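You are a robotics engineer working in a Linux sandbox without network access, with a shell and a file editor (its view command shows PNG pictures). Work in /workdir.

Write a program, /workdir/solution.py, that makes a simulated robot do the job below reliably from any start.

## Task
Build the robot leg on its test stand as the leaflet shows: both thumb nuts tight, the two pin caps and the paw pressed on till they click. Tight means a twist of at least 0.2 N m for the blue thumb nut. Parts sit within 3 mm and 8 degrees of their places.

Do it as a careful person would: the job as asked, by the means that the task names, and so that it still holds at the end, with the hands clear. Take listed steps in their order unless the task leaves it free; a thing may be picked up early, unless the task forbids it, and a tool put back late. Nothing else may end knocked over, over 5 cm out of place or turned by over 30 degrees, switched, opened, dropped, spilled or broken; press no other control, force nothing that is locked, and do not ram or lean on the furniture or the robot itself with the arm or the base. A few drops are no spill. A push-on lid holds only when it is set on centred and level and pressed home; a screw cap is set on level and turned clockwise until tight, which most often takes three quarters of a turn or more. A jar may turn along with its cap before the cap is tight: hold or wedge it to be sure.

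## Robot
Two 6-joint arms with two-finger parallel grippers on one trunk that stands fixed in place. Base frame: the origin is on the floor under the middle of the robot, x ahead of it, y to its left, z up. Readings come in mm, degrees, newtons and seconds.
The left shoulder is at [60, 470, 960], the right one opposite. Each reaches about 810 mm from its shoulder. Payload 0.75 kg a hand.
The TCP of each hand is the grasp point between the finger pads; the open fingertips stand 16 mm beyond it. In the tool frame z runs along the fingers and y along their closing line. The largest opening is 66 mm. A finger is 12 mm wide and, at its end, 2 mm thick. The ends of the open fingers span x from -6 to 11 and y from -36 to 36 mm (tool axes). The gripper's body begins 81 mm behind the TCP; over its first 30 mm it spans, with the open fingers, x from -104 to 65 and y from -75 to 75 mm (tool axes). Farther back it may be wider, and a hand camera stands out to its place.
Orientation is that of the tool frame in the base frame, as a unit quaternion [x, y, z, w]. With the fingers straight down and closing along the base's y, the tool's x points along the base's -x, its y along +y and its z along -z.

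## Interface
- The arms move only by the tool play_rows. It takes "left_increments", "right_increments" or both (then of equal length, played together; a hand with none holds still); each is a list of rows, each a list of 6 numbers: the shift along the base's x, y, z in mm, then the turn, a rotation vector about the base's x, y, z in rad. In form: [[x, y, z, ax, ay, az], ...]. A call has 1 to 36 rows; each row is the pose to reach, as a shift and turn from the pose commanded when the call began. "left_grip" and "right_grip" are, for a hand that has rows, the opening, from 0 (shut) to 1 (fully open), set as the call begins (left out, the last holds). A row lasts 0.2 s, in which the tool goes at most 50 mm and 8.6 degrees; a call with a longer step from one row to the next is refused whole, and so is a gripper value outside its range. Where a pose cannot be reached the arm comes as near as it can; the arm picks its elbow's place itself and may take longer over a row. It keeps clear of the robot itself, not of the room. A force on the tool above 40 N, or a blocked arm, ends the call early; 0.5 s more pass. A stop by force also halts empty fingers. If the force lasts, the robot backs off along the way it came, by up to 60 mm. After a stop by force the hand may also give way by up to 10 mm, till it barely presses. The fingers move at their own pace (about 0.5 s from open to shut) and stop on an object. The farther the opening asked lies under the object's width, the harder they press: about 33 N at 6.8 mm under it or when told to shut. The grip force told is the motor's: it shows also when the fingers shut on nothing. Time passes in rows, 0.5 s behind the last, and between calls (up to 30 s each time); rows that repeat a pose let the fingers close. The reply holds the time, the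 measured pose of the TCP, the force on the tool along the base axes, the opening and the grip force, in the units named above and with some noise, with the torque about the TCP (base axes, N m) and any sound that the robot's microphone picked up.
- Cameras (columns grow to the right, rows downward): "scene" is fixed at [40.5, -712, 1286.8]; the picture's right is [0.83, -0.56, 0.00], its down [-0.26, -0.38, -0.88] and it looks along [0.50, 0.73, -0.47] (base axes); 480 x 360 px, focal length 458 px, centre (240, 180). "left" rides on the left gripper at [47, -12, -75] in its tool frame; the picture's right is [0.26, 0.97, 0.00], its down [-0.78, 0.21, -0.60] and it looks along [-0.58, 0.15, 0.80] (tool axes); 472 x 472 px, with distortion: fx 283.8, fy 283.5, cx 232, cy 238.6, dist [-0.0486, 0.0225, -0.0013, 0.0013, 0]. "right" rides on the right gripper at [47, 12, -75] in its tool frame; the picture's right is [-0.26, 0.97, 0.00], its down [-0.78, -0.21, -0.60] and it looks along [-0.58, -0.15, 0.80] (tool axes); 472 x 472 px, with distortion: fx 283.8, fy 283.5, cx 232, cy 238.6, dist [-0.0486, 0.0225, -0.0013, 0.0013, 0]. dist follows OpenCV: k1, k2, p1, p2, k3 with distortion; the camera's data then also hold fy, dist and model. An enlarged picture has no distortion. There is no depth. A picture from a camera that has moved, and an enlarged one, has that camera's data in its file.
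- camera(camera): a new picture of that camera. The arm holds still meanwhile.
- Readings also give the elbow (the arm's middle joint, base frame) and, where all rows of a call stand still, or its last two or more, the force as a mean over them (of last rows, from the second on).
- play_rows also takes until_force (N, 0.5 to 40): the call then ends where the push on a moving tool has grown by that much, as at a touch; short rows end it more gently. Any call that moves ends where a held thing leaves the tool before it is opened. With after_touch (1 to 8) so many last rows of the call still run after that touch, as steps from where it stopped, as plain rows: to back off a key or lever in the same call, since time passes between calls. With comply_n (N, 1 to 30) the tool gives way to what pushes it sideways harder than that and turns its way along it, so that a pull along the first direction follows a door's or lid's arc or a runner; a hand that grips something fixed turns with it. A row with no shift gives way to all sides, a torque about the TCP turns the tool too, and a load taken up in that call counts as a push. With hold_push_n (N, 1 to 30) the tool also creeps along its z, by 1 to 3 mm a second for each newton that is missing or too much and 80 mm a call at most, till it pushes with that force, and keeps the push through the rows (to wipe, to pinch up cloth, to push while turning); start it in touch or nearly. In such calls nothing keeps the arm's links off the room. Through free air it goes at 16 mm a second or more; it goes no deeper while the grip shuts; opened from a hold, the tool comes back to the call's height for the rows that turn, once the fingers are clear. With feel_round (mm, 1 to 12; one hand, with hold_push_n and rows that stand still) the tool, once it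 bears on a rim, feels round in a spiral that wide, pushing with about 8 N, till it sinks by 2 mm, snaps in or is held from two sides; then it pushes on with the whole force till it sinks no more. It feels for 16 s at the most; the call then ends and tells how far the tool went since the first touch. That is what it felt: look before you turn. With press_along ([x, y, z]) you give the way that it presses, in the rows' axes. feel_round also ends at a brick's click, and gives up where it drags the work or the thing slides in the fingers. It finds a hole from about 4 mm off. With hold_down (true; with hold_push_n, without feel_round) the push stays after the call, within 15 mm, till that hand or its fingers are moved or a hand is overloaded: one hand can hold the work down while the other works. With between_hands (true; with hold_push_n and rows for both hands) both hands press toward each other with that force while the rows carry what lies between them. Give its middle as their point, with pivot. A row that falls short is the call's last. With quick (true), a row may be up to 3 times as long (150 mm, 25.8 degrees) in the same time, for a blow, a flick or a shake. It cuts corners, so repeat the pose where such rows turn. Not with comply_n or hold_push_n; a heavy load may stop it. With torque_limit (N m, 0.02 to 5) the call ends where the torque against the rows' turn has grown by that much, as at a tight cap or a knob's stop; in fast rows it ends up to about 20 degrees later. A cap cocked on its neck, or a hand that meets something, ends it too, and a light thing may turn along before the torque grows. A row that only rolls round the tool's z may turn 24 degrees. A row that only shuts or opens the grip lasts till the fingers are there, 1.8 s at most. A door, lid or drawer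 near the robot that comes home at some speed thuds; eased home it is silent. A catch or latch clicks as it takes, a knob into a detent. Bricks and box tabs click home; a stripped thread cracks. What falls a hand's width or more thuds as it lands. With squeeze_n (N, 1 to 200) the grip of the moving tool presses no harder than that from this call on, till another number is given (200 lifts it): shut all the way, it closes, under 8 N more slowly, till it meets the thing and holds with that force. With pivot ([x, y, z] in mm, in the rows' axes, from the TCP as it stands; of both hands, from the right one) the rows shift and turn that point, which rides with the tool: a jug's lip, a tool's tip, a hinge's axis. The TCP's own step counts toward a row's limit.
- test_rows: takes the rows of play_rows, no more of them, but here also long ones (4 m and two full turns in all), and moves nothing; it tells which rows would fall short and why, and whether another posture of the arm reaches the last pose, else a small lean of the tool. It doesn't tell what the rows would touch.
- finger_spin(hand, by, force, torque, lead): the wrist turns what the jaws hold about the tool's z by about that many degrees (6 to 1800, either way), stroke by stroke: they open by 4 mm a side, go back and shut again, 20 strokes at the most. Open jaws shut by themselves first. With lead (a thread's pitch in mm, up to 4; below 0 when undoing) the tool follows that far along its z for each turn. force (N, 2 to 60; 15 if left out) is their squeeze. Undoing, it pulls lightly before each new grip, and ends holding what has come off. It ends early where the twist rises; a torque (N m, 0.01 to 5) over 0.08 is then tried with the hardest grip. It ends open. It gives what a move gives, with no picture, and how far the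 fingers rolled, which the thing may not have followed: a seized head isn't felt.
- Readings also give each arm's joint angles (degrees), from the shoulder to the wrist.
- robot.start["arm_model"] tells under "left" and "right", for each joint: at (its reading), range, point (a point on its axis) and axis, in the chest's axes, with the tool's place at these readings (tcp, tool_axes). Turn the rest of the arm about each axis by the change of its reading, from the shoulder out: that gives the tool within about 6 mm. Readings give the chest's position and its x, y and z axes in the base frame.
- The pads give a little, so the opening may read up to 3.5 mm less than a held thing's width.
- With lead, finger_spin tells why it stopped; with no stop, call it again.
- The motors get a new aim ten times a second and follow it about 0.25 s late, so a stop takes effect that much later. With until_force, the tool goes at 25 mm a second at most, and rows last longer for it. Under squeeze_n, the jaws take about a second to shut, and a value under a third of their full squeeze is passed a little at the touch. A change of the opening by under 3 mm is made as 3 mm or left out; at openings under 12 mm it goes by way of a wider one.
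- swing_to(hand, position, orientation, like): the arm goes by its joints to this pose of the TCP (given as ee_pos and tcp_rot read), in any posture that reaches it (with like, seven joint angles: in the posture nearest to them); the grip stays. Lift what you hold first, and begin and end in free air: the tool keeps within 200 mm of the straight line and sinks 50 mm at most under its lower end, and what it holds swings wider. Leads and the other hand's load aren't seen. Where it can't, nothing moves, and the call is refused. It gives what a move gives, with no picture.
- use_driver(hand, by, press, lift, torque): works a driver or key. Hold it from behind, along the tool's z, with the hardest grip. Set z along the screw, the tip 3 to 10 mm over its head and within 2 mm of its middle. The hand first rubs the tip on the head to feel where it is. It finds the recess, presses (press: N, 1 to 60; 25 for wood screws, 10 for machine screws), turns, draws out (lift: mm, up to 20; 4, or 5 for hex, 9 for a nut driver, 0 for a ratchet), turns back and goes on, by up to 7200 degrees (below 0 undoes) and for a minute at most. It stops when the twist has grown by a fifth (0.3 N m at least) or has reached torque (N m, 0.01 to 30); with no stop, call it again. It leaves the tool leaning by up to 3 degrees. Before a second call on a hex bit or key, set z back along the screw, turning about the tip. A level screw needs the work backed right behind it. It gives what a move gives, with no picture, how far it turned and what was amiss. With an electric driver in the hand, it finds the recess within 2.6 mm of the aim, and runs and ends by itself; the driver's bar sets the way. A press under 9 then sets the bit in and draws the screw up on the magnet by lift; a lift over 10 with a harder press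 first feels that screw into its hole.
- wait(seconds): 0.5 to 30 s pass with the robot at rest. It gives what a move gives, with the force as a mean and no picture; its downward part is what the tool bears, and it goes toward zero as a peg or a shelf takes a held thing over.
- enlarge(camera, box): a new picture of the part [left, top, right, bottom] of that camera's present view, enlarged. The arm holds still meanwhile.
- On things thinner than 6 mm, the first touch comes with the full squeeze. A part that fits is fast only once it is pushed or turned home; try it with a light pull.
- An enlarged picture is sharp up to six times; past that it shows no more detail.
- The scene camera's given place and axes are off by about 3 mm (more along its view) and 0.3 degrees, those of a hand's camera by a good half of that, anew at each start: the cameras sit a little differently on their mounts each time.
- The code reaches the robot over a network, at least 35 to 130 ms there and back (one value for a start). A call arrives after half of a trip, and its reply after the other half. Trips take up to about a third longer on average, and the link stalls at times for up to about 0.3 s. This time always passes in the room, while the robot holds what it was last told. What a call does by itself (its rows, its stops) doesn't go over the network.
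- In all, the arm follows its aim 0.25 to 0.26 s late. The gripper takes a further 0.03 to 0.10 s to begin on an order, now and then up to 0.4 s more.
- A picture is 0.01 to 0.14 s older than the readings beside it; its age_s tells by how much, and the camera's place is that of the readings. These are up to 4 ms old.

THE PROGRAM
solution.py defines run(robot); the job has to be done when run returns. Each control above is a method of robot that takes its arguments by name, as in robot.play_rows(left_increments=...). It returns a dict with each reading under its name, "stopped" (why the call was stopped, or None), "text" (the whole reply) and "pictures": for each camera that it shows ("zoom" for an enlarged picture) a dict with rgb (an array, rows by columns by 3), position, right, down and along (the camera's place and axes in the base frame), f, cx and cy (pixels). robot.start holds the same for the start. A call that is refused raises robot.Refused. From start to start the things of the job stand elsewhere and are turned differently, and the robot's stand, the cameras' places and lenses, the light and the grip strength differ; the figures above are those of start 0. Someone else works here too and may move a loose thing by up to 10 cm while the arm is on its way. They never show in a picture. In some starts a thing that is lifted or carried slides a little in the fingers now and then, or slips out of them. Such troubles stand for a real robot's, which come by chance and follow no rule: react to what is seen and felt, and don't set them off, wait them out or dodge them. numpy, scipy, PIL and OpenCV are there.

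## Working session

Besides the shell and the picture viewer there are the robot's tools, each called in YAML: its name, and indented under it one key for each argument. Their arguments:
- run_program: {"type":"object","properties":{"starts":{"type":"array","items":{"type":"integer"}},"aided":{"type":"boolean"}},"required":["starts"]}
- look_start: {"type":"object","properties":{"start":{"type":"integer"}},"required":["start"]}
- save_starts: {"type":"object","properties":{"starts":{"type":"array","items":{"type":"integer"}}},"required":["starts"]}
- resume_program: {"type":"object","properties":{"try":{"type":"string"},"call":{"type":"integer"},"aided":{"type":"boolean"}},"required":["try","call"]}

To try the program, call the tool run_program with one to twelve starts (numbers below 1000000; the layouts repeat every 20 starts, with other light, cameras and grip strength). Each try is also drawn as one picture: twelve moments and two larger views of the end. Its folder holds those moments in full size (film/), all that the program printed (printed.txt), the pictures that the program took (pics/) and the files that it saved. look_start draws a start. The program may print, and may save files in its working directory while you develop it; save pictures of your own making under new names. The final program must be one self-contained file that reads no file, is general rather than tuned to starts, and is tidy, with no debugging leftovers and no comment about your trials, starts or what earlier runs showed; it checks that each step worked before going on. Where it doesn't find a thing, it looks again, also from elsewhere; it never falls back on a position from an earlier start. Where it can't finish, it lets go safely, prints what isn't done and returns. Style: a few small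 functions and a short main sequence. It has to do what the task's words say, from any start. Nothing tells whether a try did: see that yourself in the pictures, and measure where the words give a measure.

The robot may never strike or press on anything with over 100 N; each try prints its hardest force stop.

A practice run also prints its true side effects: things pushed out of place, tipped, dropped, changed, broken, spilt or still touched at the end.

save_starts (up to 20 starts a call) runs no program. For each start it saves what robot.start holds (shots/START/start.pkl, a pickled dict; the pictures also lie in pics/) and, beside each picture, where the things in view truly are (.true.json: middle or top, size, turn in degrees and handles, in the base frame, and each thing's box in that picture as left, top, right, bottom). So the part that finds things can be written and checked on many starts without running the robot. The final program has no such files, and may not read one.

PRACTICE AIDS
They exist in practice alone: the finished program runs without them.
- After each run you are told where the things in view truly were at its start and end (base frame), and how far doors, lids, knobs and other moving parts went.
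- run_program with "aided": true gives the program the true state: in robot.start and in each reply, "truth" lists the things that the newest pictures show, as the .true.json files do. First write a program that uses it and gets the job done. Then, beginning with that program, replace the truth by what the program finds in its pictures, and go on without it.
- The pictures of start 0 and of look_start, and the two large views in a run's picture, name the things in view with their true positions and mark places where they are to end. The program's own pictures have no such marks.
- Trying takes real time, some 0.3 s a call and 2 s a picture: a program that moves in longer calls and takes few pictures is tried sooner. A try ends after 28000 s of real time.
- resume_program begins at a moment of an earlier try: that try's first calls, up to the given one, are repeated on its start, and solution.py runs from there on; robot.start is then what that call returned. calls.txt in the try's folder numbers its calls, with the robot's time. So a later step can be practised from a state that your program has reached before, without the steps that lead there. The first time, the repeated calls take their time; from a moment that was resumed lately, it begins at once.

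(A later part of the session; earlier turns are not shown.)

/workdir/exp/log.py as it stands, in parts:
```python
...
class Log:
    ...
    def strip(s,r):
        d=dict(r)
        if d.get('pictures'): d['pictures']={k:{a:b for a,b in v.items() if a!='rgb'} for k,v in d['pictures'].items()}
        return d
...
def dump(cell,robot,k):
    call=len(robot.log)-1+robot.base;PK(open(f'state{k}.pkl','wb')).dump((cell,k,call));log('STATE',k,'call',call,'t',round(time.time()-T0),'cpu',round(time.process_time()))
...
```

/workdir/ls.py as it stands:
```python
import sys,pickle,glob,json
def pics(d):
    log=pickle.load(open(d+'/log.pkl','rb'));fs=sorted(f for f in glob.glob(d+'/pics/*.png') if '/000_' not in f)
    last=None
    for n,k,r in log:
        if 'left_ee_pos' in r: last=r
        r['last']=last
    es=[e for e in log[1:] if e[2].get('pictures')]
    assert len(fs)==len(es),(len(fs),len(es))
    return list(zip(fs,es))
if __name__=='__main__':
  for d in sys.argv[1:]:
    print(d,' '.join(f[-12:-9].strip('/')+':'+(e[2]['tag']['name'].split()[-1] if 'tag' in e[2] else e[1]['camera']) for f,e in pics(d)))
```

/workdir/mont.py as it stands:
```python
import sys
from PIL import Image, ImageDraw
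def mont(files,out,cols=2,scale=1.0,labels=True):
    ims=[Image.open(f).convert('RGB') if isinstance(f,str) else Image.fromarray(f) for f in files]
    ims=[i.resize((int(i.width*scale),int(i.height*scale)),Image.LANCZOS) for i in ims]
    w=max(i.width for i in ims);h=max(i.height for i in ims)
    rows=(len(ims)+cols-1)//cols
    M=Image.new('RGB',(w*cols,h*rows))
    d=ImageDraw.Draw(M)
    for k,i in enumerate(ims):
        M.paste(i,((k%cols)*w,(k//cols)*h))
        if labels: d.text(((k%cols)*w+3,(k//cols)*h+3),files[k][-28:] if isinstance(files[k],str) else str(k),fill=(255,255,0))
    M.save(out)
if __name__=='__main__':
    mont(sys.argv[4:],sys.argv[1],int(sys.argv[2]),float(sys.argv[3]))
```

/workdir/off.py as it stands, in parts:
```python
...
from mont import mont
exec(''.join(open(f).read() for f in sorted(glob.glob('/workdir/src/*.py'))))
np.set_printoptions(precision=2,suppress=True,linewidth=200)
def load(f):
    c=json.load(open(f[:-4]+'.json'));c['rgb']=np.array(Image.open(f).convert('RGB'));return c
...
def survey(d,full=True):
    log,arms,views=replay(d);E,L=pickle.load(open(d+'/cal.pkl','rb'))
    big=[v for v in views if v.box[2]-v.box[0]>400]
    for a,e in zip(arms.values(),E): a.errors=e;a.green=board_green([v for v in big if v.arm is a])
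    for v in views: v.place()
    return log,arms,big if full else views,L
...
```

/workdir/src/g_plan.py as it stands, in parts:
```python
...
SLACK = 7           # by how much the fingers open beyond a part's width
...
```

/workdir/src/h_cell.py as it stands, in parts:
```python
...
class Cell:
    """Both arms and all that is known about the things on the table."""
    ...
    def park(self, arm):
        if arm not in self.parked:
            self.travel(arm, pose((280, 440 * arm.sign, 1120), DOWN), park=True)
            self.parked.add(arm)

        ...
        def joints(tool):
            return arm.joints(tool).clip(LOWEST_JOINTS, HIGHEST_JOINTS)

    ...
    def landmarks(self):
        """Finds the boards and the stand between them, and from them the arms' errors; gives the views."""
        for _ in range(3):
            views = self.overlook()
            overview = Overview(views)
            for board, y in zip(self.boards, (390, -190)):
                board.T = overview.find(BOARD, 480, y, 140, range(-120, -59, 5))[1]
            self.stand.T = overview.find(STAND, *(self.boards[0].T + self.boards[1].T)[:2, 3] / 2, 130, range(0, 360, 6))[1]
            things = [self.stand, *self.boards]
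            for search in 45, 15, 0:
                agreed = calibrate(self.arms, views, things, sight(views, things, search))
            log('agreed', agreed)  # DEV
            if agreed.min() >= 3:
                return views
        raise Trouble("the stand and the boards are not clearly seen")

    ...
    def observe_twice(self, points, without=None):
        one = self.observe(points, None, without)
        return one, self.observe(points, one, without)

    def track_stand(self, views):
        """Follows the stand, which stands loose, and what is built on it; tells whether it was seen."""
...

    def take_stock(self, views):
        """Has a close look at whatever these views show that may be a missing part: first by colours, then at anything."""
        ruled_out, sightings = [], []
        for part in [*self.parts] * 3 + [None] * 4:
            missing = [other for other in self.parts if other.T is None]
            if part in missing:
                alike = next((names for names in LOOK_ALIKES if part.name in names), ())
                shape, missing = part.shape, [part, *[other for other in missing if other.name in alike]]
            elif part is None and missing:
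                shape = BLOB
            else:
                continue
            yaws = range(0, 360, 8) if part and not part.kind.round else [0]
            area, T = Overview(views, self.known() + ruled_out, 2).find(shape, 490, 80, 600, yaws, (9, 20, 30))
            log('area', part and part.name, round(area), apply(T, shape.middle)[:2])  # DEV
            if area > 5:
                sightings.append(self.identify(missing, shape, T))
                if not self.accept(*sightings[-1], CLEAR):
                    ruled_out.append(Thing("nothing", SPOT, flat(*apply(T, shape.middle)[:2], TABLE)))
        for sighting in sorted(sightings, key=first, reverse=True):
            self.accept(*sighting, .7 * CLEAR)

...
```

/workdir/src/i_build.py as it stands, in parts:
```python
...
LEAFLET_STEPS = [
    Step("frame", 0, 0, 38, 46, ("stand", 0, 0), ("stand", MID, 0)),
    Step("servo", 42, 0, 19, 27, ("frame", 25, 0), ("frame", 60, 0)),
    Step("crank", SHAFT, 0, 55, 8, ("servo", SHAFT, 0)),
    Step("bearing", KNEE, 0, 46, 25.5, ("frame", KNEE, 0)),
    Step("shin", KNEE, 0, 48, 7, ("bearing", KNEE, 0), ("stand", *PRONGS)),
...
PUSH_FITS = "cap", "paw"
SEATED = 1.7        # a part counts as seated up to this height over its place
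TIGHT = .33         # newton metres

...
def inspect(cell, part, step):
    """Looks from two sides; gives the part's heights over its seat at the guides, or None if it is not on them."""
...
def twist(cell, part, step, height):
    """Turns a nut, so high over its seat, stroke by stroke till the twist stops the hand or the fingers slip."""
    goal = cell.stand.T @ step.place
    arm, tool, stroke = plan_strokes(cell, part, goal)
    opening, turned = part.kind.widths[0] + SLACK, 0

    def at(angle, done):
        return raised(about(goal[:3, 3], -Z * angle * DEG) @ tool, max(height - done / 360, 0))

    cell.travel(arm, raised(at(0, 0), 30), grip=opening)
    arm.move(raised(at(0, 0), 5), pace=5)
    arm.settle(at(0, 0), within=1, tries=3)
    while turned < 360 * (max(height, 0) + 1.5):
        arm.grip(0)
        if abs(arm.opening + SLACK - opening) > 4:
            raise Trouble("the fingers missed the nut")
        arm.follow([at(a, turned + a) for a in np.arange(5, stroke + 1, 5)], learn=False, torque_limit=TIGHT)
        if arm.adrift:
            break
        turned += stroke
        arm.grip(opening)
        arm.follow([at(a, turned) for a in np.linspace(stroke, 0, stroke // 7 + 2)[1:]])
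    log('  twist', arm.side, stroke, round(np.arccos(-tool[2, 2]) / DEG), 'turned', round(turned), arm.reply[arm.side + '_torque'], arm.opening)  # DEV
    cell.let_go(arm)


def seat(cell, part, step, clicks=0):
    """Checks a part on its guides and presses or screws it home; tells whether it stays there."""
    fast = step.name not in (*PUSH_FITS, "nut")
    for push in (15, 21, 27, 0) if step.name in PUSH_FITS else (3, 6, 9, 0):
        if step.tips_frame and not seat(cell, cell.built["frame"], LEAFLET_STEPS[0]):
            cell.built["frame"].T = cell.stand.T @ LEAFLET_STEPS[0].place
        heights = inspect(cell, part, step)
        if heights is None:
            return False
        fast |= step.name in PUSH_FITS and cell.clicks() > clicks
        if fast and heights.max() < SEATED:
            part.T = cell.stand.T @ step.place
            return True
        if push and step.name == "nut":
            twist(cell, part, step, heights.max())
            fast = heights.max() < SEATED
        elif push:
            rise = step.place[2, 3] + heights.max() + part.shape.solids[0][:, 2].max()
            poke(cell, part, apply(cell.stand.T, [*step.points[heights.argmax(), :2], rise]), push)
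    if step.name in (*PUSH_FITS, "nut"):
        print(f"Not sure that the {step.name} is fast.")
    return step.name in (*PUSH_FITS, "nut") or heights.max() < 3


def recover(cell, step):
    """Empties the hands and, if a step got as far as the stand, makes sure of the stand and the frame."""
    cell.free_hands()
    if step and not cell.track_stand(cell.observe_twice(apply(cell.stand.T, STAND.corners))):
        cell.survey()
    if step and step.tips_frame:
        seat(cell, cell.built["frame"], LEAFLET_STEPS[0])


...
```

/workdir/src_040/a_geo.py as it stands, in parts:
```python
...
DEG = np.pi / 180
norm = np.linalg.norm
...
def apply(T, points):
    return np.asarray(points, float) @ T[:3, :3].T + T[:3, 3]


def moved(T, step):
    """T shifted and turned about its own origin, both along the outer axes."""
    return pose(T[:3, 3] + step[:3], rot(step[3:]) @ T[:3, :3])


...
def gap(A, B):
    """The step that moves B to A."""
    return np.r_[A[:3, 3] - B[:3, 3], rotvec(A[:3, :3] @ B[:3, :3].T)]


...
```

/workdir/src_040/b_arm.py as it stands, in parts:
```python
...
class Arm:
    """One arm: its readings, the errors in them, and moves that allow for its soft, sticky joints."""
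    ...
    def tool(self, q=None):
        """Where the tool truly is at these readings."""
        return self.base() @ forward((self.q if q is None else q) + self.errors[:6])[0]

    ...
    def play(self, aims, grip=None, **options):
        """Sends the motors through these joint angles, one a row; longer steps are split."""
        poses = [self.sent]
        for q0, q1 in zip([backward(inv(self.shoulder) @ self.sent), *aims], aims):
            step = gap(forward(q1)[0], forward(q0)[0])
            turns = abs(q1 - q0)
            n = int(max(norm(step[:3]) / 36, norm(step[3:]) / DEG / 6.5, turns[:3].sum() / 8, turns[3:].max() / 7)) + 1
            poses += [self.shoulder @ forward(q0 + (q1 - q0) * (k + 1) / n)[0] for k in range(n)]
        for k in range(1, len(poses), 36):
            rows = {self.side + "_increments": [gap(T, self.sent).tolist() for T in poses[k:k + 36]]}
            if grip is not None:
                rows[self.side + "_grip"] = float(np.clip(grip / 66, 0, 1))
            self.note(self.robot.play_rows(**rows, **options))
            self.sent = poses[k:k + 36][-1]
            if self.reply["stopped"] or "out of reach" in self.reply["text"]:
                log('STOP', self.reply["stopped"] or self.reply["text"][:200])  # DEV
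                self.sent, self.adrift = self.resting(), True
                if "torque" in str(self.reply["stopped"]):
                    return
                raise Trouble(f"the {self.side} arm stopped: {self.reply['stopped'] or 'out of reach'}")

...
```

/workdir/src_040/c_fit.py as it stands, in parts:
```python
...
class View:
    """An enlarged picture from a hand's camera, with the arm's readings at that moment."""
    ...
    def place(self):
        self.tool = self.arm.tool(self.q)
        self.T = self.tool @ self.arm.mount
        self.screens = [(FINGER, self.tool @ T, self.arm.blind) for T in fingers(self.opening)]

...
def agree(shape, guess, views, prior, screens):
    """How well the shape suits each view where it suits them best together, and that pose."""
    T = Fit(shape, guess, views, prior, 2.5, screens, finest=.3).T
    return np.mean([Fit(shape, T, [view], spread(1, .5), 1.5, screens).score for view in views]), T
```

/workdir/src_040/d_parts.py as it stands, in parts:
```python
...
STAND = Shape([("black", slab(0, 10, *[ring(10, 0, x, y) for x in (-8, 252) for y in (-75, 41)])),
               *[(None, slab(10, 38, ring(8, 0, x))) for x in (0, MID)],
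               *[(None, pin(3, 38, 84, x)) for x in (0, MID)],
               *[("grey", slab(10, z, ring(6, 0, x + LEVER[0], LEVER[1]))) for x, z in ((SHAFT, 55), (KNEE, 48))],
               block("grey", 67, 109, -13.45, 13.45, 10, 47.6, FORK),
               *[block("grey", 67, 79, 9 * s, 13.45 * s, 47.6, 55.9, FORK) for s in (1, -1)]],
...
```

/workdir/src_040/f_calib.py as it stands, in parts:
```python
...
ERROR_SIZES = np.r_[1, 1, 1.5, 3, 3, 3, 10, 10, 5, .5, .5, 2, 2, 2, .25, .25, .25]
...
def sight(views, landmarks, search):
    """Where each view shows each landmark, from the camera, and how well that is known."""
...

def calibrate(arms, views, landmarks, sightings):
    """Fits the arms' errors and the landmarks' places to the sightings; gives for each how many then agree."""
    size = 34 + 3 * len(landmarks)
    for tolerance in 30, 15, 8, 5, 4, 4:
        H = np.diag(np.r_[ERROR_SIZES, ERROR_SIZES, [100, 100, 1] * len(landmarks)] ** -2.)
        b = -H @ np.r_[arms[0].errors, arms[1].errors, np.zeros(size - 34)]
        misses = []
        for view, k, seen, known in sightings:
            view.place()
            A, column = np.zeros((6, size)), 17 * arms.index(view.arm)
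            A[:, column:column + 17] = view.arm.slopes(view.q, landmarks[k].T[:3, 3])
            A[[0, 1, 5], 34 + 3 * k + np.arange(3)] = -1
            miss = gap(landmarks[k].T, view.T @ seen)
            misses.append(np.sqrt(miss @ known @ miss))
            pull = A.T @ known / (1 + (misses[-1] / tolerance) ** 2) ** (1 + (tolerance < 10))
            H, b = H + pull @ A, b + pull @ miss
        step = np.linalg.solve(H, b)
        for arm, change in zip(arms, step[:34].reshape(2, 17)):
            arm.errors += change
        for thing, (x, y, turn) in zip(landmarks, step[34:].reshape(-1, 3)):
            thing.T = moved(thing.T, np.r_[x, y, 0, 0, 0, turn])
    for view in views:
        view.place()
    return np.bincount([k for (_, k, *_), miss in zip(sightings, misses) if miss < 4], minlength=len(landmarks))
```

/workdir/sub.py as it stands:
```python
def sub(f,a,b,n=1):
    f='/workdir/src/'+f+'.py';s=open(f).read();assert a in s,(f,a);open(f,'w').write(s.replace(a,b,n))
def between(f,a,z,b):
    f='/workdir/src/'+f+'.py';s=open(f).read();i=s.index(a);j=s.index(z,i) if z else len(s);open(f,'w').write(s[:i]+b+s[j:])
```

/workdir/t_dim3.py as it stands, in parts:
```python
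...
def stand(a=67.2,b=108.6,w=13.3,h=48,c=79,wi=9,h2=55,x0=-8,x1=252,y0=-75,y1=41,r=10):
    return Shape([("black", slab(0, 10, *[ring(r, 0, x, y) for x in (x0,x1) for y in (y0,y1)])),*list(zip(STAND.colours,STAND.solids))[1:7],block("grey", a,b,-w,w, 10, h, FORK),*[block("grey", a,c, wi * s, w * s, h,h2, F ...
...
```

View /workdir/v/a.png

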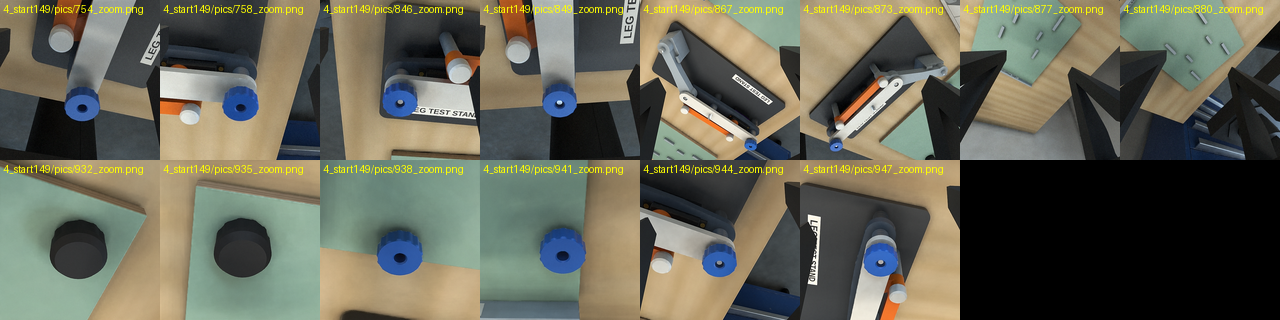

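```bash
cd /workdir && cat > t24.py <<'EOF'
import glob,re,pickle,numpy as np
for d in sorted(glob.glob('runs/03[579]_*')+glob.glob('runs/042_*')):
    try: L=open(d+'/out.txt').read().splitlines();G=pickle.load(open(d+'/log.pkl','rb'))
    except: continue
    tw=[(k,r) for n,k,r in G if k.get('torque_limit')]
    if not tw: continue
    out=[]
    for i,l in enumerate(L):
        if l.startswith('  twist'):
            w=l.split();st=[x for x in L[i+1:i+3] if x.startswith('  stand')]
            m=np.array(st[0].split('[')[1].strip(']').split(),float) if st else [9,9,9]
            out.append(f"{w[1][0]}{w[3]}:{w[5]}({np.hypot(*m[:2]):.0f},{m[2]:.0f})")
    side=lambda k:'left' if 'left_increments' in k else 'right'
    free=[abs(r[side(k)+'_torque'][2]) for k,r in tw if not r['stopped']]
    stops=[(re.search(r'row (\d+)',r['stopped'])[1],re.findall(r'\d\.\d+',r['stopped']),r[side(k)+'_torque'][2]) for k,r in tw if r['stopped']]
    print(d[5:8]+d.split('start')[1],round(np.median([r[side(k)+'_grip_force'] for k,r in tw])),' '.join(out),'|',np.percentile(free,[50,90,100]).round(2),' '.join(f'r{a}:{c}' for a,b,c in stops))
print([r['stopped'] for k,r in tw if r['stopped']][0])
EOF
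python t24.py | ./sq 190
```

```text
03594 32 l0:2340(1,0) l0:180(0,0) l20:2160(0,-0) l20:0(0,-0) | [.08 .13 .34] r7:-.23 r3:-.18 r6:-.35 r22:-.2
03597 33 l0:2160(0,-0) l0:0(0,0) l0:2160(0,0) l0:0(0,0) | [.07 .11 .13] r10:-.27 r5:-.13 r8:-.19 r3:-.16
037105 33 l0:2160(1,0) l0:0(0,-0) l10:2100(1,0) l10:0(1,-0) | [.08 .11 .12] r11:-.35 r8:-.3 r17:-.31 r3:-.37
037106 27 l30:2100(1,0) l30:0(0,-0) l0:2160(0,-0) l0:0(0,-0) | [.1 .14 .37] r30:-.3 r3:-.27 r7:-.19 r21:-.08 r19:-.05 r7:-.15
037109 33 l0:2160(0,-0) l0:0(0,0) l0:2160(0,-0) l0:0(0,0) | [.08 .13 .23] r7:-.19 r17:.05 r11:-.23 r5:-.23
037112 33 l0:2160(0,0) l0:0(0,-0) l0:2160(0,-0) l0:0(0,-0) | [.09 .12 .18] r7:-.18 r3:-.24 r8:-.24 r3:-.33
037116 33 l30:2160(2,-0) l30:0(0,-0) l10:2210(1,-0) l10:0(0,-0) | [.09 .12 .19] r9:-.24 r3:-.39 r3:-.27 r3:-.27
039101 24 l0:2160(1,0) l0:180(0,0) l10:2160(1,-0) l10:0(0,0) | [.09 .13 .41] r4:-.18 r36:-.17 r8:-.25 r3:-.19
039119 33 l20:2100(1,-0) l30:0(0,-0) l0:2160(0,-0) l0:0(0,-0) | [.09 .13 .15] r20:-.32 r4:-.28 r12:-.32 r8:-.24
039122 25 l0:2160(1,-0) l0:180(1,-0) l0:2700(1,-0) l0:360(0,0) | [.11 .26 .41] r8:-.21 r36:-.06 r13:-.19 r28:-.22
039125 24 l0:2160(0,-0) l0:0(0,0) l10:2100(2,0) l10:320(0,0) | [.07 .12 .27] r21:-.22 r4:-.13 r23:-.28 r13:-.17
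039129 30 l0:2160(1,-0) l0:0(0,-0) l0:2160(0,0) l0:0(0,-0) | [.07 .11 .28] r9:-.28 r4:-.22 r6:-.37 r26:-.24
039133 33 l50:2240(1,-0) l50:90(1,0) l40:2160(1,0) l30:0(1,0) | [.11 .15 .24] r3:-.07 r3:-.14 r13:-.15 r8:-.27
042140 26 r30:2160(1,0) r30:80(0,0) l0:2160(1,-0) l0:0(0,0) | [.08 .12 .29] r9:-.2 r14:-.19 r12:-.15 r13:-.2
042143 33 l20:2090(1,0) l20:0(1,0) l0:2160(1,-0) l0:0(0,0) | [.09 .13 .22] r24:-.32 r6:-.29 r6:-.28 r5:-.29
stopped in row 24 (left hand): the torque grew by the amount asked; the commanded pose is now the measured one
```

```bash
cd /workdir && cat > t25.py <<'EOF'
from off import *
import off
off.log=lambda *a:0;off.shown=lambda *a:'';off.true_offset=lambda *a:'';off.g6=lambda A,B: gap(A,B)/[1,1,1,DEG,DEG,DEG]
d='runs/044_start149'
class R: start=pickle.load(open('shots/149/start.pkl','rb'));Refused=KeyError
c=Cell(R,[s.name for s in LEAFLET_STEPS])
F={int(f.split('/')[-1].split('_')[0]):f for f in glob.glob(d+'/pics/*_zoom.png')};N=sorted(F);Q=list(N)
def travel(arm,T,grip=None,park=False):
    if not park: c.park(c.arms[arm is c.arms[0]]);c.parked.discard(arm)
    arm.q=arm.joints(T);arm.opening=66
c.travel=travel
def look(a,points=None):
    n=Q.pop(0);v=View(load(F[n]),a);e=norm(v.tool[:3,3]-a.tool()[:3,3])
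    if e>15: print('MISMATCH',n,a.side,round(e))
    return v
Arm.look=look
ts=c.take_stock;c.take_stock=lambda v:None;c.survey();c.take_stock=ts
ps=list(c.parts)
for s in LEAFLET_STEPS[:13]:
    p=[p for p in ps if p.name==s.name][0];ps.remove(p);p.place=s.place;p.clarity=.7
Q[:]=[n for n in N if n>=877];off.log=print
c.survey();print(inspect(c,p,s));c.parked=set(c.arms);print(c.track_stand(c.observe_twice(apply(c.stand.T,STAND.corners))));print(inspect(c,p,s))
c.parked=set(c.arms);print(c.track_stand(c.observe_twice(apply(c.stand.T,STAND.corners))));c.survey();print(inspect(c,p,s));c.parked={c.arms[1]};print(inspect(c,p,s),Q[0])
EOF
python t25.py | ./sq 150
```

```text
agreed [9 9 8]
area paw 667 [346.31 -339.08]
MISMATCH 932 right 18
 identify paw .62 [346.25 -337.19 760.98] 0
area nut 404 [537.91 -127.61]
MISMATCH 938 right 19
 identify nut .56 [538.26 -127.45 758.76] 0
 stand .56 346 [-.02 .27 -.02]
 inspect nut .52 /.70 [.08 -.03 -.06] [.47 -.15 -.2] TRUE 
[-.06]
MISMATCH 964 left 262
 stand .32 794 [-.13 -.02 .06]
True
MISMATCH 973 left 21
 stand .48 211 [-.03 -.49 .11]
 inspect nut .51 /.70 [.22 -.43 -.11] [-.83 -.9 .08] TRUE 
[-.11]
MISMATCH 992 left 262
 stand .08 809 [-1.34 .75 -0]
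False
agreed [6 7 9]
area paw 701 [344.32 -343.07]
MISMATCH 1057 right 99
MISMATCH 1061 right 66
 identify paw .63 [345.72 -342.33 760.8] 0
area nut 358 [537.91 -133.6]
MISMATCH 1065 right 90
MISMATCH 1068 right 17
 identify nut .55 [537.01 -132.74 758.5] 0
MISMATCH 1071 right 36
 stand .49 220 [.19 -.28 .02]
 inspect nut .31 /.70 [.5 .36 .86] [.16 .18 .01] TRUE 
[.86]
MISMATCH 1098 left 76
MISMATCH 1101 left 62
 stand .31 533 [3.13 1.94 .39]
 inspect nut .21 /.70 [-.18 1.43 -.73] [-.01 .68 .03] TRUE 
None 1104
```

```bash
cd /workdir && cat > t26.py <<'EOF'
exec(open('t25.py').read().split("ts=c.take_stock")[0].replace("if e>15","if 0"))
c.take_stock=lambda v:None
cal=off.calibrate
def cal2(arms,views,things,s):
    r=cal(arms,views,things,s);print('  ',len(s),r,[apply(t.T,t.shape.middle)[:2].round(1) for t in things]);return r
off.calibrate=cal2
for n0 in (0,877,1002,1002):
    Q[:]=[n for n in N if n>=n0];c.survey();print(n0,N.index(Q[0])-N.index(n0 or 5) if 0 else Q[0],[a.errors.round(1).tolist() for a in c.arms])
EOF
python t26.py | ./sq 220
```

```text
 29 [10 5 6] [array([435.7, 18.6]), array([447.2, 375.1]), array([455.3, -242])]
 29 [9 4 7] [array([437.4, 17.4]), array([449.8, 376.4]), array([456.4, -243.6])]
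 29 [10 9 10] [array([436.3, 18.9]), array([447.4, 375.4]), array([455.6, -241.9])]
0 76 [[.6, -.1, -0, -.5, 1.2, -.4, .7, .7, .6, -0, .1, -2.3, 1.4, 5.8, .1, .1, -0], [-.4, -.3, .3, 2.5, -1.2, -1.9, -.7, -.7, .7, -0, 0, -1.8, .6, 1, 0, -0, -0]]
 28 [6 5 8] [array([432.1, 23.7]), array([446.9, 378.4]), array([456.4, -242.7])]
 28 [7 4 8] [array([432.6, 24.1]), array([447.1, 377.7]), array([456.8, -242.3])]
 28 [9 9 8] [array([432.2, 24.6]), array([447.2, 375.7]), array([456.2, -241.6])]
877 932 [[.6, .1, -.1, -.4, 1.3, -.5, .9, .4, .9, 0, .1, -2.8, 1, 4.9, -0, .2, -0], [-.4, -.3, .3, 2.5, -1.2, -2, -.9, -.4, 1.1, -0, 0, -1.9, .3, 1.7, -0, -0, -0]]
 26 [7 4 8] [array([428.9, 30.3]), array([447.4, 375]), array([455.9, -242.2])]
 28 [5 5 8] [array([427.9, 35.9]), array([447.1, 381]), array([454.2, -245.6])]
 23 [6 7 9] [array([428.3, 36.2]), array([447.1, 380.8]), array([454.9, -246.7])]
1002 1057 [[.5, -.2, -0, -.4, 1.3, -.4, 1.1, 6, -.3, 0, .2, -2.2, 1.7, 5, .1, .1, -0], [-.3, -.1, .2, 2.5, -1.1, -2, -1.1, -6, .2, 0, -0, -1.9, .4, .2, -0, -0, -0]]
 27 [6 6 7] [array([428.8, 31.1]), array([447.3, 375.7]), array([455.6, -242])]
 27 [4 3 8] [array([430.4, 29.8]), array([450.7, 380]), array([457.1, -243.6])]
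 24 [5 6 9] [array([432.1, 27.7]), array([453 , 379.7]), array([457.7, -244.9])]
1002 1057 [[.6, .3, -1.4, -.1, 1.5, -0, -.2, 1.4, -.9, .2, .9, -1.9, 1.2, 3.5, 0, 0, -0], [-.7, -.1, .2, 2.5, -1.1, -2, .2, -1.4, .3, -0, -.1, -2.1, -.1, .2, -.1, 0, -0]]
```

```bash
cd /workdir && grep -h "^agreed" runs/03[0-9]_*/out.txt runs/042_*/out.txt | tr -d '\n' | sed 's/agreed//g; s/  */ /g'; echo; cat > e.py <<'EOF'
from sub import *
between('f_calib','def calibrate(',None,'''def calibrate(arms, landmarks, sightings):
    """Fits these arms' errors and the landmarks' places to the sightings; gives for each how many then agree."""
    count = 3 * len(landmarks)
    for tolerance in 30, 15, 8, 5, 4, 4:
        H = np.diag(np.r_[[100, 100, 1] * len(landmarks), np.tile(ERROR_SIZES, len(arms))] ** -2.)
        b = -H @ np.concatenate([np.zeros(count), *[arm.errors for arm in arms]])
        misses = []
        for view, k, seen, known in sightings:
            view.place()
            slopes = view.arm.slopes(view.q, landmarks[k].T[:3, 3])
            A = np.hstack([np.zeros((6, count)), *[slopes * (arm is view.arm) for arm in arms]])
            A[[0, 1, 5], 3 * k + np.arange(3)] = -1
            miss = gap(landmarks[k].T, view.T @ seen)
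            misses.append(np.sqrt(miss @ known @ miss))
            pull = A.T @ known / (1 + (misses[-1] / tolerance) ** 2) ** (1 + (tolerance < 10))
            H, b = H + pull @ A, b + pull @ miss
        step = np.linalg.solve(H, b)
        for arm, change in zip(arms, step[count:].reshape(-1, len(ERROR_SIZES))):
            arm.errors += change
        for thing, (x, y, turn) in zip(landmarks, step[:count].reshape(-1, 3)):
            thing.T = moved(thing.T, np.r_[x, y, 0, 0, 0, turn])
    return np.bincount([k for (_, k, *_), miss in zip(sightings, misses) if miss < 4], minlength=len(landmarks))
''')
sub('h_cell','''"""Finds the boards and the stand between them, and from them the arms' errors; gives the views."""''','''"""Finds the boards and the stand between them, and the first time also the arms' errors; gives the views."""''')
sub('h_cell',"""            for search in 45, 15, 0:
                agreed = calibrate(self.arms, views, things, sight(views, things, search))
""","""            for search in 45, 15, 0, 0:
                agreed = calibrate([] if self.things else self.arms, things, sight(views, things, search))
                for view in views:
                    view.place()
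""")
sub('h_cell',"    def take_stock(self, views):",'''    def find_stand(self):
        if not self.track_stand(self.observe_twice(apply(self.stand.T, STAND.corners))):
            self.survey()

    def take_stock(self, views):''')
sub('i_build',"""    if step and not cell.track_stand(cell.observe_twice(apply(cell.stand.T, STAND.corners))):
        cell.survey()
""","""    if step:
        cell.find_stand()
""")
sub('i_build',"""        if heights is None:
            return False
""","""        if heights is None:
            cell.find_stand()
            heights = inspect(cell, part, step)
        if heights is None:
            return False
""")
sub('i_build',"TIGHT = .33         # newton metres","TIGHT, FIRM = .33, .25      # newton metres with which a nut is tightened, and then tried")
sub('i_build',"SEATED = 1.7        #","SEATED = 1.7                #")
sub('i_build',"    opening, turned = part.kind.widths[0] + SLACK, 0","    opening, turned, limit = part.kind.widths[0] + SLACK, 0, FIRM if height < SEATED else TIGHT")
sub('i_build',"torque_limit=TIGHT)","torque_limit=limit)")
sub('b_arm','if "torque" in str(self.reply["stopped"]):','if "torque_limit" in options:')
EOF
python e.py; sed -i 's/def cal2(arms,views,things,s):/def cal2(arms,things,s):/; s/cal(arms,views,things,s)/cal(arms,things,s)/' t26.py; python t26.py | ./sq 200 | sed 's/array//g'; python t25.py | grep -v MISM | tail -6 | ./sq 150
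```

```text
 1.0 [630.5 102. ] 1.0 [574.5 74. ] 1.0 [630.5 106. ] 0.9642857142857143 [574.5 74. ] 1.0 [630.5 46. ] 1.0 [614.5 50. ] 1.0 [682.5 54. ] 1.0 [682.5 98. ] 0.9642857142857143 [678.5 114. ] 1.0 [678.5 166. ] 1.0 [626.5 46. ] 1.0 [634.5 62. ] 1.0 [614.5 122. ] 0.9642857142857143 [678.5 110. ] 0.9642857142857143 [678.5 166. ] 1.0 [626.5 46. ] 0.8888888888888888 [722.5 42. ] 1.0 [682.5 114. ] 0.9285714285714286 [634.5 54. ] [ 9 7 10] [10 8 10] [ 9 8 10] [10 8 9] [11 9 9] [ 9 7 10] [ 9 7 10] [ 8 8 10] [ 9 9 10] [10 9 10] [ 9 8 10] [10 8 9] [10 9 10] [ 9 8 10] [ 9 7 10] [ 9 9 10] [ 9 8 10] [ 8 8 10] [10 6 10] [10 8 9] [ 9 9 10] [ 9 5 11]
 29 [10 5 6] [([435.7, 18.6]), ([447.2, 375.1]), ([455.3, -242])]
 29 [9 4 7] [([437.4, 17.4]), ([449.8, 376.4]), ([456.4, -243.6])]
 29 [10 9 10] [([436.3, 18.9]), ([447.4, 375.4]), ([455.6, -241.9])]
 29 [10 9 10] [([436.1, 19]), ([447.2, 375.2]), ([455.5, -241.8])]
0 76 [[.6, -.1, 0, -.5, 1.2, -.4, .7, .7, .4, -0, .1, -2.3, 1.4, 5.6, .1, .1, -0], [-.4, -.3, .3, 2.5, -1.2, -1.9, -.7, -.7, .7, -0, 0, -1.8, .6, 1, 0, -0, -0]]
 28 [8 5 7] [([431.9, 24.2]), ([447.2, 375.4]), ([455.8, -242])]
 27 [9 6 7] [([431.9, 24.2]), ([447.2, 375.3]), ([455.8, -242])]
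 29 [10 9 10] [([431.9, 24.2]), ([447.1, 375.3]), ([455.6, -241.9])]
 29 [10 9 10] [([431.9, 24.2]), ([447.1, 375.3]), ([455.6, -241.9])]
877 932 [[.6, -.1, 0, -.5, 1.2, -.4, .7, .7, .4, -0, .1, -2.3, 1.4, 5.6, .1, .1, -0], [-.4, -.3, .3, 2.5, -1.2, -1.9, -.7, -.7, .7, -0, 0, -1.8, .6, 1, 0, -0, -0]]
 27 [7 4 7] [([428.8, 30.7]), ([447.2, 375.2]), ([455.7, -241.8])]
 27 [7 4 7] [([428.7, 30.7]), ([447.2, 375.3]), ([455.7, -241.8])]
 28 [9 9 10] [([428.8, 30.7]), ([447.2, 375.2]), ([455.6, -241.8])]
 28 [9 9 10] [([428.8, 30.7]), ([447.2, 375.2]), ([455.6, -241.8])]
1002 1057 [[.6, -.1, 0, -.5, 1.2, -.4, .7, .7, .4, -0, .1, -2.3, 1.4, 5.6, .1, .1, -0], [-.4, -.3, .3, 2.5, -1.2, -1.9, -.7, -.7, .7, -0, 0, -1.8, .6, 1, 0, -0, -0]]
 27 [7 4 7] [([428.8, 30.7]), ([447.2, 375.2]), ([455.7, -241.8])]
 27 [7 4 7] [([428.7, 30.7]), ([447.2, 375.3]), ([455.7, -241.8])]
 28 [9 9 10] [([428.8, 30.7]), ([447.2, 375.2]), ([455.6, -241.8])]
 28 [9 9 10] [([428.8, 30.7]), ([447.2, 375.2]), ([455.6, -241.8])]
1002 1057 [[.6, -.1, 0, -.5, 1.2, -.4, .7, .7, .4, -0, .1, -2.3, 1.4, 5.6, .1, .1, -0], [-.4, -.3, .3, 2.5, -1.2, -1.9, -.7, -.7, .7, -0, 0, -1.8, .6, 1, 0, -0, -0]]
 stand .61 220 [-.18 .03 0]
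 inspect nut .54 /.70 [-.08 -.02 -.08] [.14 .55 .02] TRUE 
[-.08]
 stand .3 533 [3.13 1.92 .41]
 inspect nut .22 /.70 [-.13 1.39 -1.04] [-.13 .56 .06] TRUE 
None 1104
```

```bash
cd /workdir && sed 's#/workdir/src/#/workdir/src_040/#' off.py > off_old.py && for m in off_old off; do sed -e "s/from off import/from $m import/; s/^import off$/import $m as off/" -e "s/    n=Q.pop(0);v=/    n=Q.pop(0);a=c.arms[1] if n in(1071,1098,1101) else a;a.opening=66;v=/" t25.py > t27.py; python t27.py | grep -v MISM | tail -6 | ./sq 150; done
```

```text
 stand .49 220 [.19 -.28 .02]
 inspect nut .31 /.70 [.5 .36 .86] [.16 .18 .01] TRUE 
[.86]
 stand .25 301 [-.13 .79 .07]
 inspect nut .07 /.70 [.21 .22 6.36] [1.17 -1.74 .15] TRUE 
None 1104
 stand .61 220 [-.18 .03 0]
 inspect nut .54 /.70 [-.08 -.02 -.08] [.14 .55 .02] TRUE 
[-.08]
 stand .54 533 [-.13 .15 -.06]
 inspect nut .49 /.70 [.01 -.02 .37] [-.13 -.1 .33] TRUE 
[.37] 1104
```

```bash
cd /workdir && cat > e.py <<'EOF'
from sub import *
sub('i_build',"else (3, 6, 9, 0):","else (3, 6, 9, 9, 9, 0):")
EOF
python e.py; ./mk full
```

```text
(no output)
```

run_program:
  starts: [149,151,144]
  aided: true

```text
start 149: the program ran to its end; ended at 2941 s after 1079 calls; force stops 0; side effects: none; picture: runs/046_start149/film.png
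truly, at the start (base frame, mm): leg test stand middle [437.0, 16.0, 782.0], turned -1.0 degrees; dark thigh frame middle [350.0, 388.0, 776.0], turned -99.0 degrees; purple knee servo middle [410.0, -179.0, 773.0], turned -81.0 degrees; orange crank middle [328.0, -279.0, 761.0], turned 85.0 degrees; small knee bearing middle [470.0, -280.0, 754.0], turned 135.0 degrees; small knee bearing middle [302.0, -231.0, 743.0], turned -28.0 degrees; pale shin middle [537.0, 356.0, 765.0], turned -59.0 degrees; orange link rod middle [407.0, 379.0, 762.0], turned -99.0 degrees; aluminium spacer middle [513.0, -237.0, 761.0], turned -101.0 degrees; aluminium spacer middle [506.0, -276.0, 761.0], turned -87.0 degrees; white thigh cover middle [462.0, 370.0, 762.0], turned -99.0 degrees; white pin cap middle [408.0, -86.0, 745.0], turned -31.0 degrees; white pin cap middle [513.0, -383.0, 745.0], turned 124.0 degrees; blue thumb nut middle [538.0, -132.0, 758.0], turned 112.0 degrees; blue thumb nut middle [522.0, -334.0, 758.0], turned 32.0 degrees; black rubber paw middle [345.0, -340.0, 760.0], turned -153.0 degrees
truly, at the end (base frame, mm): leg test stand middle [436.0, 17.0, 782.0], turned -2.0 degrees; dark thigh frame middle [397.0, 36.0, 795.0], turned -2.0 degrees; purple knee servo middle [356.0, 37.0, 781.0], turned -1.0 degrees; pale shin middle [514.0, 11.0, 802.0], turned -2.0 degrees; orange link rod middle [413.0, 61.0, 806.0], turned -1.0 degrees; aluminium spacer middle [314.0, 38.0, 796.0], turned -54.0 degrees; aluminium spacer middle [421.0, 35.0, 796.0], turned 167.0 degrees; white thigh cover middle [398.0, 35.0, 809.0], turned -2.0 degrees; white pin cap middle [470.0, 59.0, 815.0], turned -134.0 degrees; white pin cap middle [355.0, 62.0, 815.0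], turned 85.0 degrees; blue thumb nut middle [421.0, 35.0, 819.0], turned 128.0 degrees; blue thumb nut middle [314.0, 38.0, 819.0], turned -139.0 degrees; black rubber paw middle [555.0, -33.0, 812.0], turned 69.0 degrees; leg frame board middle [450.0, 372.0, 753.0], turned -99.0 degrees
Trying again: the left arm stopped: stopped in row 13 (left hand): the held thing left the tool; the commanded pose is now the measured one.

start 151: the program ran to its end; ended at 3315 s after 1229 calls; force stops 0; side effects: none; picture: runs/046_start151/film.png
truly, at the start (base frame, mm): leg test stand middle [487.0, 150.0, 782.0], turned -82.0 degrees; dark thigh frame middle [353.0, 446.0, 776.0], turned -90.0 degrees; purple knee servo middle [453.0, -172.0, 773.0], turned -12.0 degrees; orange crank middle [489.0, -87.0, 761.0], turned 67.0 degrees; small knee bearing middle [328.0, 22.0, 743.0], turned -86.0 degrees; small knee bearing middle [378.0, -213.0, 754.0], turned 119.0 degrees; pale shin middle [543.0, 443.0, 765.0], turned -50.0 degrees; orange link rod middle [411.0, 445.0, 762.0], turned -90.0 degrees; aluminium spacer middle [371.0, -84.0, 761.0], turned -66.0 degrees; aluminium spacer middle [483.0, -214.0, 761.0], turned 140.0 degrees; white thigh cover middle [467.0, 446.0, 762.0], turned -90.0 degrees; white pin cap middle [323.0, -99.0, 756.0], turned 33.0 degrees; white pin cap middle [305.0, -253.0, 745.0], turned 89.0 degrees; blue thumb nut middle [576.0, -44.0, 758.0], turned -15.0 degrees; blue thumb nut middle [569.0, -243.0, 758.0], turned 138.0 degrees; black rubber paw middle [480.0, -312.0, 749.0], turned 94.0 degrees
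truly, at the end (base frame, mm): leg test stand middle [487.0, 151.0, 782.0], turned -81.0 degrees; dark thigh frame middle [497.0, 192.0, 795.0], turned -81.0 degrees; purple knee servo middle [491.0, 232.0, 781.0], turned -81.0 degrees; pale shin middle [494.0, 72.0, 802.0], turned -82.0 degrees; orange link rod middle [525.0, 181.0, 806.0], turned 99.0 degrees; aluminium spacer middle [485.0, 274.0, 796.0], turned 162.0 degrees; white thigh cover middle [497.0, 191.0, 809.0], turned -82.0 degrees; white pin cap middle [534.0, 124.0, 815.0], turned 71.0 degrees; white pin cap middle [516.0, 238.0, 815.0], turned 47.0 degrees; blue thumb nut middle [501.0, 168.0, 819.0], turned -58.0 degrees; blue thumb nut middle [485.0, 274.0, 819.0], turned 78.0 degrees; black rubber paw middle [457.0, 24.0, 812.0], turned 176.0 degrees; leg frame board middle [455.0, 445.0, 753.0], turned -90.0 degrees

start 144: the program ran to its end; ended at 2780 s after 1083 calls; force stops 0; side effects: none; picture: runs/046_start144/film.png
truly, at the start (base frame, mm): leg test stand middle [470.0, 60.0, 782.0], turned -86.0 degrees; dark thigh frame middle [351.0, 363.0, 776.0], turned -93.0 degrees; purple knee servo middle [380.0, -218.0, 773.0], turned -167.0 degrees; orange crank middle [374.0, -264.0, 761.0], turned -87.0 degrees; small knee bearing middle [492.0, -307.0, 754.0], turned -158.0 degrees; small knee bearing middle [341.0, -112.0, 743.0], turned -8.0 degrees; pale shin middle [540.0, 351.0, 765.0], turned -53.0 degrees; orange link rod middle [409.0, 359.0, 762.0], turned -93.0 degrees; aluminium spacer middle [383.0, -110.0, 747.0], turned 7.0 degrees; aluminium spacer middle [363.0, -77.0, 750.0], turned 113.0 degrees; white thigh cover middle [465.0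, 357.0, 762.0], turned -93.0 degrees; white pin cap middle [495.0, -265.0, 756.0], turned -98.0 degrees; white pin cap middle [470.0, -355.0, 756.0], turned 109.0 degrees; blue thumb nut middle [595.0, -97.0, 747.0], turned -83.0 degrees; blue thumb nut middle [529.0, -151.0, 758.0], turned 95.0 degrees; black rubber paw middle [385.0, -328.0, 760.0], turned 61.0 degrees
truly, at the end (base frame, mm): leg test stand middle [471.0, 60.0, 782.0], turned -86.0 degrees; dark thigh frame middle [485.0, 100.0, 795.0], turned -86.0 degrees; purple knee servo middle [482.0, 142.0, 781.0], turned -86.0 degrees; small knee bearing middle [490.0, 16.0, 800.0], turned 145.0 degrees; pale shin middle [471.0, -19.0, 802.0], turned -86.0 degrees; orange link rod middle [511.0, 88.0, 806.0], turned 94.0 degrees; aluminium spacer middle [487.0, 76.0, 796.0], turned 86.0 degrees; aluminium spacer middle [479.0, 183.0, 796.0], turned -82.0 degrees; white thigh cover middle [485.0, 100.0, 809.0], turned -86.0 degrees; white pin cap middle [507.0, 145.0, 815.0], turned 98.0 degrees; white pin cap middle [514.0, 30.0, 815.0], turned 161.0 degrees; blue thumb nut middle [479.0, 183.0, 819.0], turned -144.0 degrees; blue thumb nut middle [487.0, 76.0, 819.0], turned 12.0 degrees; black rubber paw middle [432.0, -65.0, 812.0], turned -32.0 degrees; leg frame board middle [453.0, 357.0, 753.0], turned -93.0 degrees
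```

```bash
cd /workdir && sed -i "s#glob.glob('runs/03\[579\]_\*')+glob.glob('runs/042_\*')#glob.glob('runs/'+__import__('sys').argv[1]+'_*')#" t24.py; python t24.py 045 | ./sq 190; ./rep 045 | grep -v twist
```

```text
== runs/045_*  Traceback (most recent call last):
  File "/workdir/t24.py", line 17, in <module>
    print([r['stopped'] for k,r in tw if r['stopped']][0])
                                   ^^
NameError: name 'tw' is not defined
grep: runs/045_*/out.txt: No such file or directory
grep: runs/045_*/out.txt: No such file or directory
grep: runs/045_*/out.txt: No such file or directory
```

```bash
cd /workdir && sed -i '$d' t24.py; python t24.py 046 | ./sq 190; ./rep 046 | grep -v twist; python - <<'EOF'
import pickle,glob
for d in sorted(glob.glob('runs/046_*')):
    G=pickle.load(open(d+'/log.pkl','rb'));print(d[-3:],[(('torque' in str(r['stopped'])),k['torque_limit']) for n,k,r in G if k.get('torque_limit') and r['stopped']])
EOF
```

```text
046144 33 l0:2160(1,0) l0:0(0,-0) l10:2160(1,-0) l10:0(0,0) | [.09 .13 .15] r7:-.23 r3:-.19 r10:-.24 r5:-.21
046149 27 l0:2160(2,-0) l0:0(0,-0) l0:2160(1,0) l0:0(0,0) | [.07 .11 .14] r10:-.31 r4:-.34 r15:-.28 r7:-.22
046151 30 l0:2160(1,0) l0:0(0,-0) l0:2160(0,0) l0:0(0,0) | [.08 .12 .24] r26:-.19 r32:-.09 r8:-.17 r3:-.2
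== runs/046_start144 16 STATE 15 call 1080 t 1546 cpu 401
15:DONE
== runs/046_start149 16 STATE 15 call 1076 t 1528 cpu 373
11:STOP stopped in row 13 (left hand): the held thing left the tool; the commanded pose is now the measured on
11:TROUBLE the left arm stopped: stopped in row 13 (left hand): the held thing left the tool; the commanded po
15:DONE
== runs/046_start151 16 STATE 15 call 1226 t 1764 cpu 479
15:DONE
144 [(True, 0.33), (True, 0.25), (True, 0.33), (True, 0.25)]
149 [(True, 0.33), (True, 0.25), (True, 0.33), (True, 0.25)]
151 [(True, 0.33), (True, 0.25), (True, 0.33), (True, 0.25)]
```

```bash
cd /workdir && python final.py && cp solution.py /tmp/before.py && cat > wrap.py <<'EOF'
import glob,io,tokenize,ast
W=120
def breaks(src):
    st=[];out={};prev=None
    toks=list(tokenize.generate_tokens(io.StringIO(src).readline))
    for t in toks:
        if st and prev and prev.end[0]==t.start[0] and t.type not in(tokenize.NL,tokenize.COMMENT) and st[-1] is not None:
            kind=0 if t.string=='for' else 1 if prev.string==',' else 1 if t.string in('if','and','or') else 3 if t.string in '+|' and t.start[1]>prev.end[1] else None
            if kind is not None and t.start[1]>prev.end[1]: out.setdefault(t.start[0],[]).append((len(st)*2+kind,t.start[1],st[-1]))
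        if t.string in('(','[','{') and t.type==tokenize.OP: st.append(t.end[1])
        if t.string in(')',']','}') and t.type==tokenize.OP: st.pop()
        prev=t
    return out
left=[]
for f in sorted(glob.glob('src/*.py')):
    s=s0=open(f).read();skip=set()
    while True:
        L=s.split('\n');B=breaks(s)
        for i,l in enumerate(L):
            if len(l)>W and '# DEV' not in l and l not in skip:
                c=[(k,-p,ind) for k,p,ind in B.get(i+1,[]) if p<=W and ind+len(l)-p<=W and ind<70 and p-ind>15 and k<7]
                if not c: skip.add(l);left.append((f[4:-3],l));continue
                k,p,ind=min(c);L[i]=l[:-p].rstrip()+'\n'+' '*ind+l[-p:];s='\n'.join(L);break
        else: break
    assert ast.dump(ast.parse(s))==ast.dump(ast.parse(s0));open(f,'w').write(s)
for f,l in left: print(f,len(l),l)
EOF
python wrap.py; python final.py; diff /tmp/before.py solution.py | grep '^>' | cut -c3-
```

```text
unused [('run', 1705), ('_', 640)]
undefined set()
1716 lines; >120: 39 max 147
e_colour 124         ahead = view.T[:3, 3] + 150 * unit(view.rays(np.mgrid[2:view.size[1]:4, 2:view.size[0]:4][::-1].transpose(1, 2, 0)))
g_plan 123                     cost = .03 * max(9 - held, 0) ** 2 + .01 * abs(x - 3) + .01 * abs(z - 9) + .1 * rank + 3 * (width < 10)
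g_plan 147                     top = (-((cells + self.CORNER) @ roofs[:, :2].T + roofs[:, 3]) / roofs[:, 2]).min(1, initial=apply(thing.T, solid)[:, 2].max())
g_plan 137         self.grown = {r: cv2.dilate(heights, cv2.getStructuringElement(cv2.MORPH_ELLIPSE if r < 9 else cv2.MORPH_RECT, (2 * r + 1,) * 2))
g_plan 133         cost = .25 * rise + .2 * (near + 1 - rise).clip(0, 4) + .05 * (wide + 1 - rise).clip(0, 4) + .04 * (palm + 15 - rise).clip(0)
h_cell 123         """Has a close look at whatever these views show that may be a missing part: first by colours, then at anything."""
h_cell 122         found = max([(*recognise(part.kind, views, point, self.known(), self.ground(), [T] * (part.shape is shape)), part)
h_cell 126             for yaw in [0] if part.kind.round and abs(R[2, 2]) > .99 else range(0, 360, 30 if part.shape.radius < 50 else 15):
h_cell 121         """The arm, the tool's pose and the grip for taking a part, and where to take it: the goal or a resting place."""
h_cell 121         """Brings the fingertips, so far open, down just over the easiest of these points; gives the arm and the pose."""
h_cell 124         for turn in 0 * Y, 3 * Y, -3 * Y, 3 * up, -3 * up, 7 * Y, -7 * Y, 6 * up, -6 * up, 13 * Y, -13 * Y, 22 * Y, -22 * Y:
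h_cell 122         """What it costs to set the held part at the goal, the tool's pose for it, and how far above that it must stay."""
i_build 125     points = apply(goal, part.shape.probes[::5]) if part.shape.radius > 50 else ring(45, seats[0, 2], *seats.mean(0)[:2], 12)
unused [('run', 1731), ('_', 648)]
undefined set()
1742 lines; >120: 13 max 147
        return np.hstack([at_point(forward(q + self.errors[:6])[1], tool[:3, 3]),
                          at_point(units[:, :5], self.base()[:3, 3]),
            aims.append(np.where(moving, q1, q0) + self.sag(q1) + self.trim
                        + self.way * FRICTION * np.where(moving, 1, .5))
        return cv2.remap(self.blurred[blur], pixels.astype("f4"), None, cv2.INTER_LINEAR,
                         borderMode=cv2.BORDER_REPLICATE)
                self.T = moved(self.T, np.linalg.solve(self.information + prior,
                                                       pull @ misses + prior @ gap(guess, self.T)))
CRADLES = Shape([block("grey", x - 4, x + 4, y + a * s, y + b * s, 11, z)
                 for y, end, half in ((-102, 65, 16), (-44, 40, 7), (12, 60, 12.5))
                 for x in (end, -end) for a, b, z in ((0, half + 9, 19), (half + 2, half + 9, 24)) for s in (1, -1)],
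                spacing=9)
                [disc(colour, r, z, facing=s) for z, s in ((7, 1), (0, -1))
                 for colour, r in (("blue", 9.3), (None, 6))],
ALIKE = dict(black=["slate", "purple"], slate=["black", "grey"], white=["grey"], grey=["white", "slate"],
             purple=["black"],
        view.colours = np.argmin([np.square((tone - p) * np.float32([.25, 1, 1])).sum(2) for p in palette],
                                 0).astype("i2")
            layers.append(cv2.remap(colours, view.project(level)[0].astype("f4"), None, cv2.INTER_NEAREST,
                                    borderValue=-1))
                 zip(match(view, layer, shape, guesses, reach, int(view.f / 160) + 1))
                 for view, layer in zip(views, layers)]
        return sorted([max(itertools.starmap(cross, itertools.product(*pair)), key=first) for pair in zip(*found)],
                      key=first)
            ups = [Z, -Z, *[up for a in np.arange(1, 7) * np.pi / 7
                            for up in ring(np.sin(a), np.cos(a), n=int(7 * np.sin(a)) * 2)]]
    rod=Kind(ROD, [((x, 0, 3), 90, 14, 16, 6) for x in (57.5, 37.5, 77.5)],
             either_side(ROD, turns(Z, 180, ROD.middle))),
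                    covered = cv2.fillConvexPoly(np.zeros(high - low, "u1"),
                                                 cv2.convexHull((outline - low)[:, ::-1].astype("i4")), 1)
        i, j = [(points[..., k, :] - (self.CORNER[k] - .5).astype("f4")).astype("i4").clip(0, self.SIZE[k] - 1)
                for k in (0, 1)]
        crowding, rises[chosen] = ground.crowding(tools[chosen], np.broadcast_to(widths, chosen.shape)[chosen], SLACK,
                                                  drop)
            self.stand.T = overview.find(STAND, *(self.boards[0].T + self.boards[1].T)[:2, 3] / 2, 130,
                                         range(0, 360, 6))[1]
        beside = [Thing("furniture", shape, flat(*board.T[:2, 3], TABLE))
                  for shape, board in zip((CHEST, BENCH), self.boards)]
        if score < least or part.T is not None or any(other.shape.inside(apply(inv(other.T), middle), -1)[0]
                                                      for other in self.known()):
        return max((pose(shift) @ hover
                    for shift in [Z * 0, *ring(20, 0, n=8), *ring(35, 5, n=12), *ring(50, 10, n=12)]), key=sees)
        self.guides, self.points = [guide for guide,
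                                    *_ in guides], np.array([[*point, z + entry] for _, *point in guides])
    guesses = [raised(about(seats.mean(0), across * tilt * DEG) @ goal, height)
               for height in np.arange(0, step.entry + 2, 2)
    score, T = max([agree(part.shape, guesses[k], views, spread(2, 3), screens) for k in {0, *np.argsort(-met)[:3]}],
                   key=first)
    misses = apply(T @ inv(step.place),
                   step.points - Z * step.entry) - apply(cell.stand.T, step.points - Z * step.entry)
    crowding = cell.ground(part).crowding(tools.reshape(-1, 4, 4), np.full(tools[..., 0, 0].size, kind.widths[0]),
                                          SLACK)[0]
```

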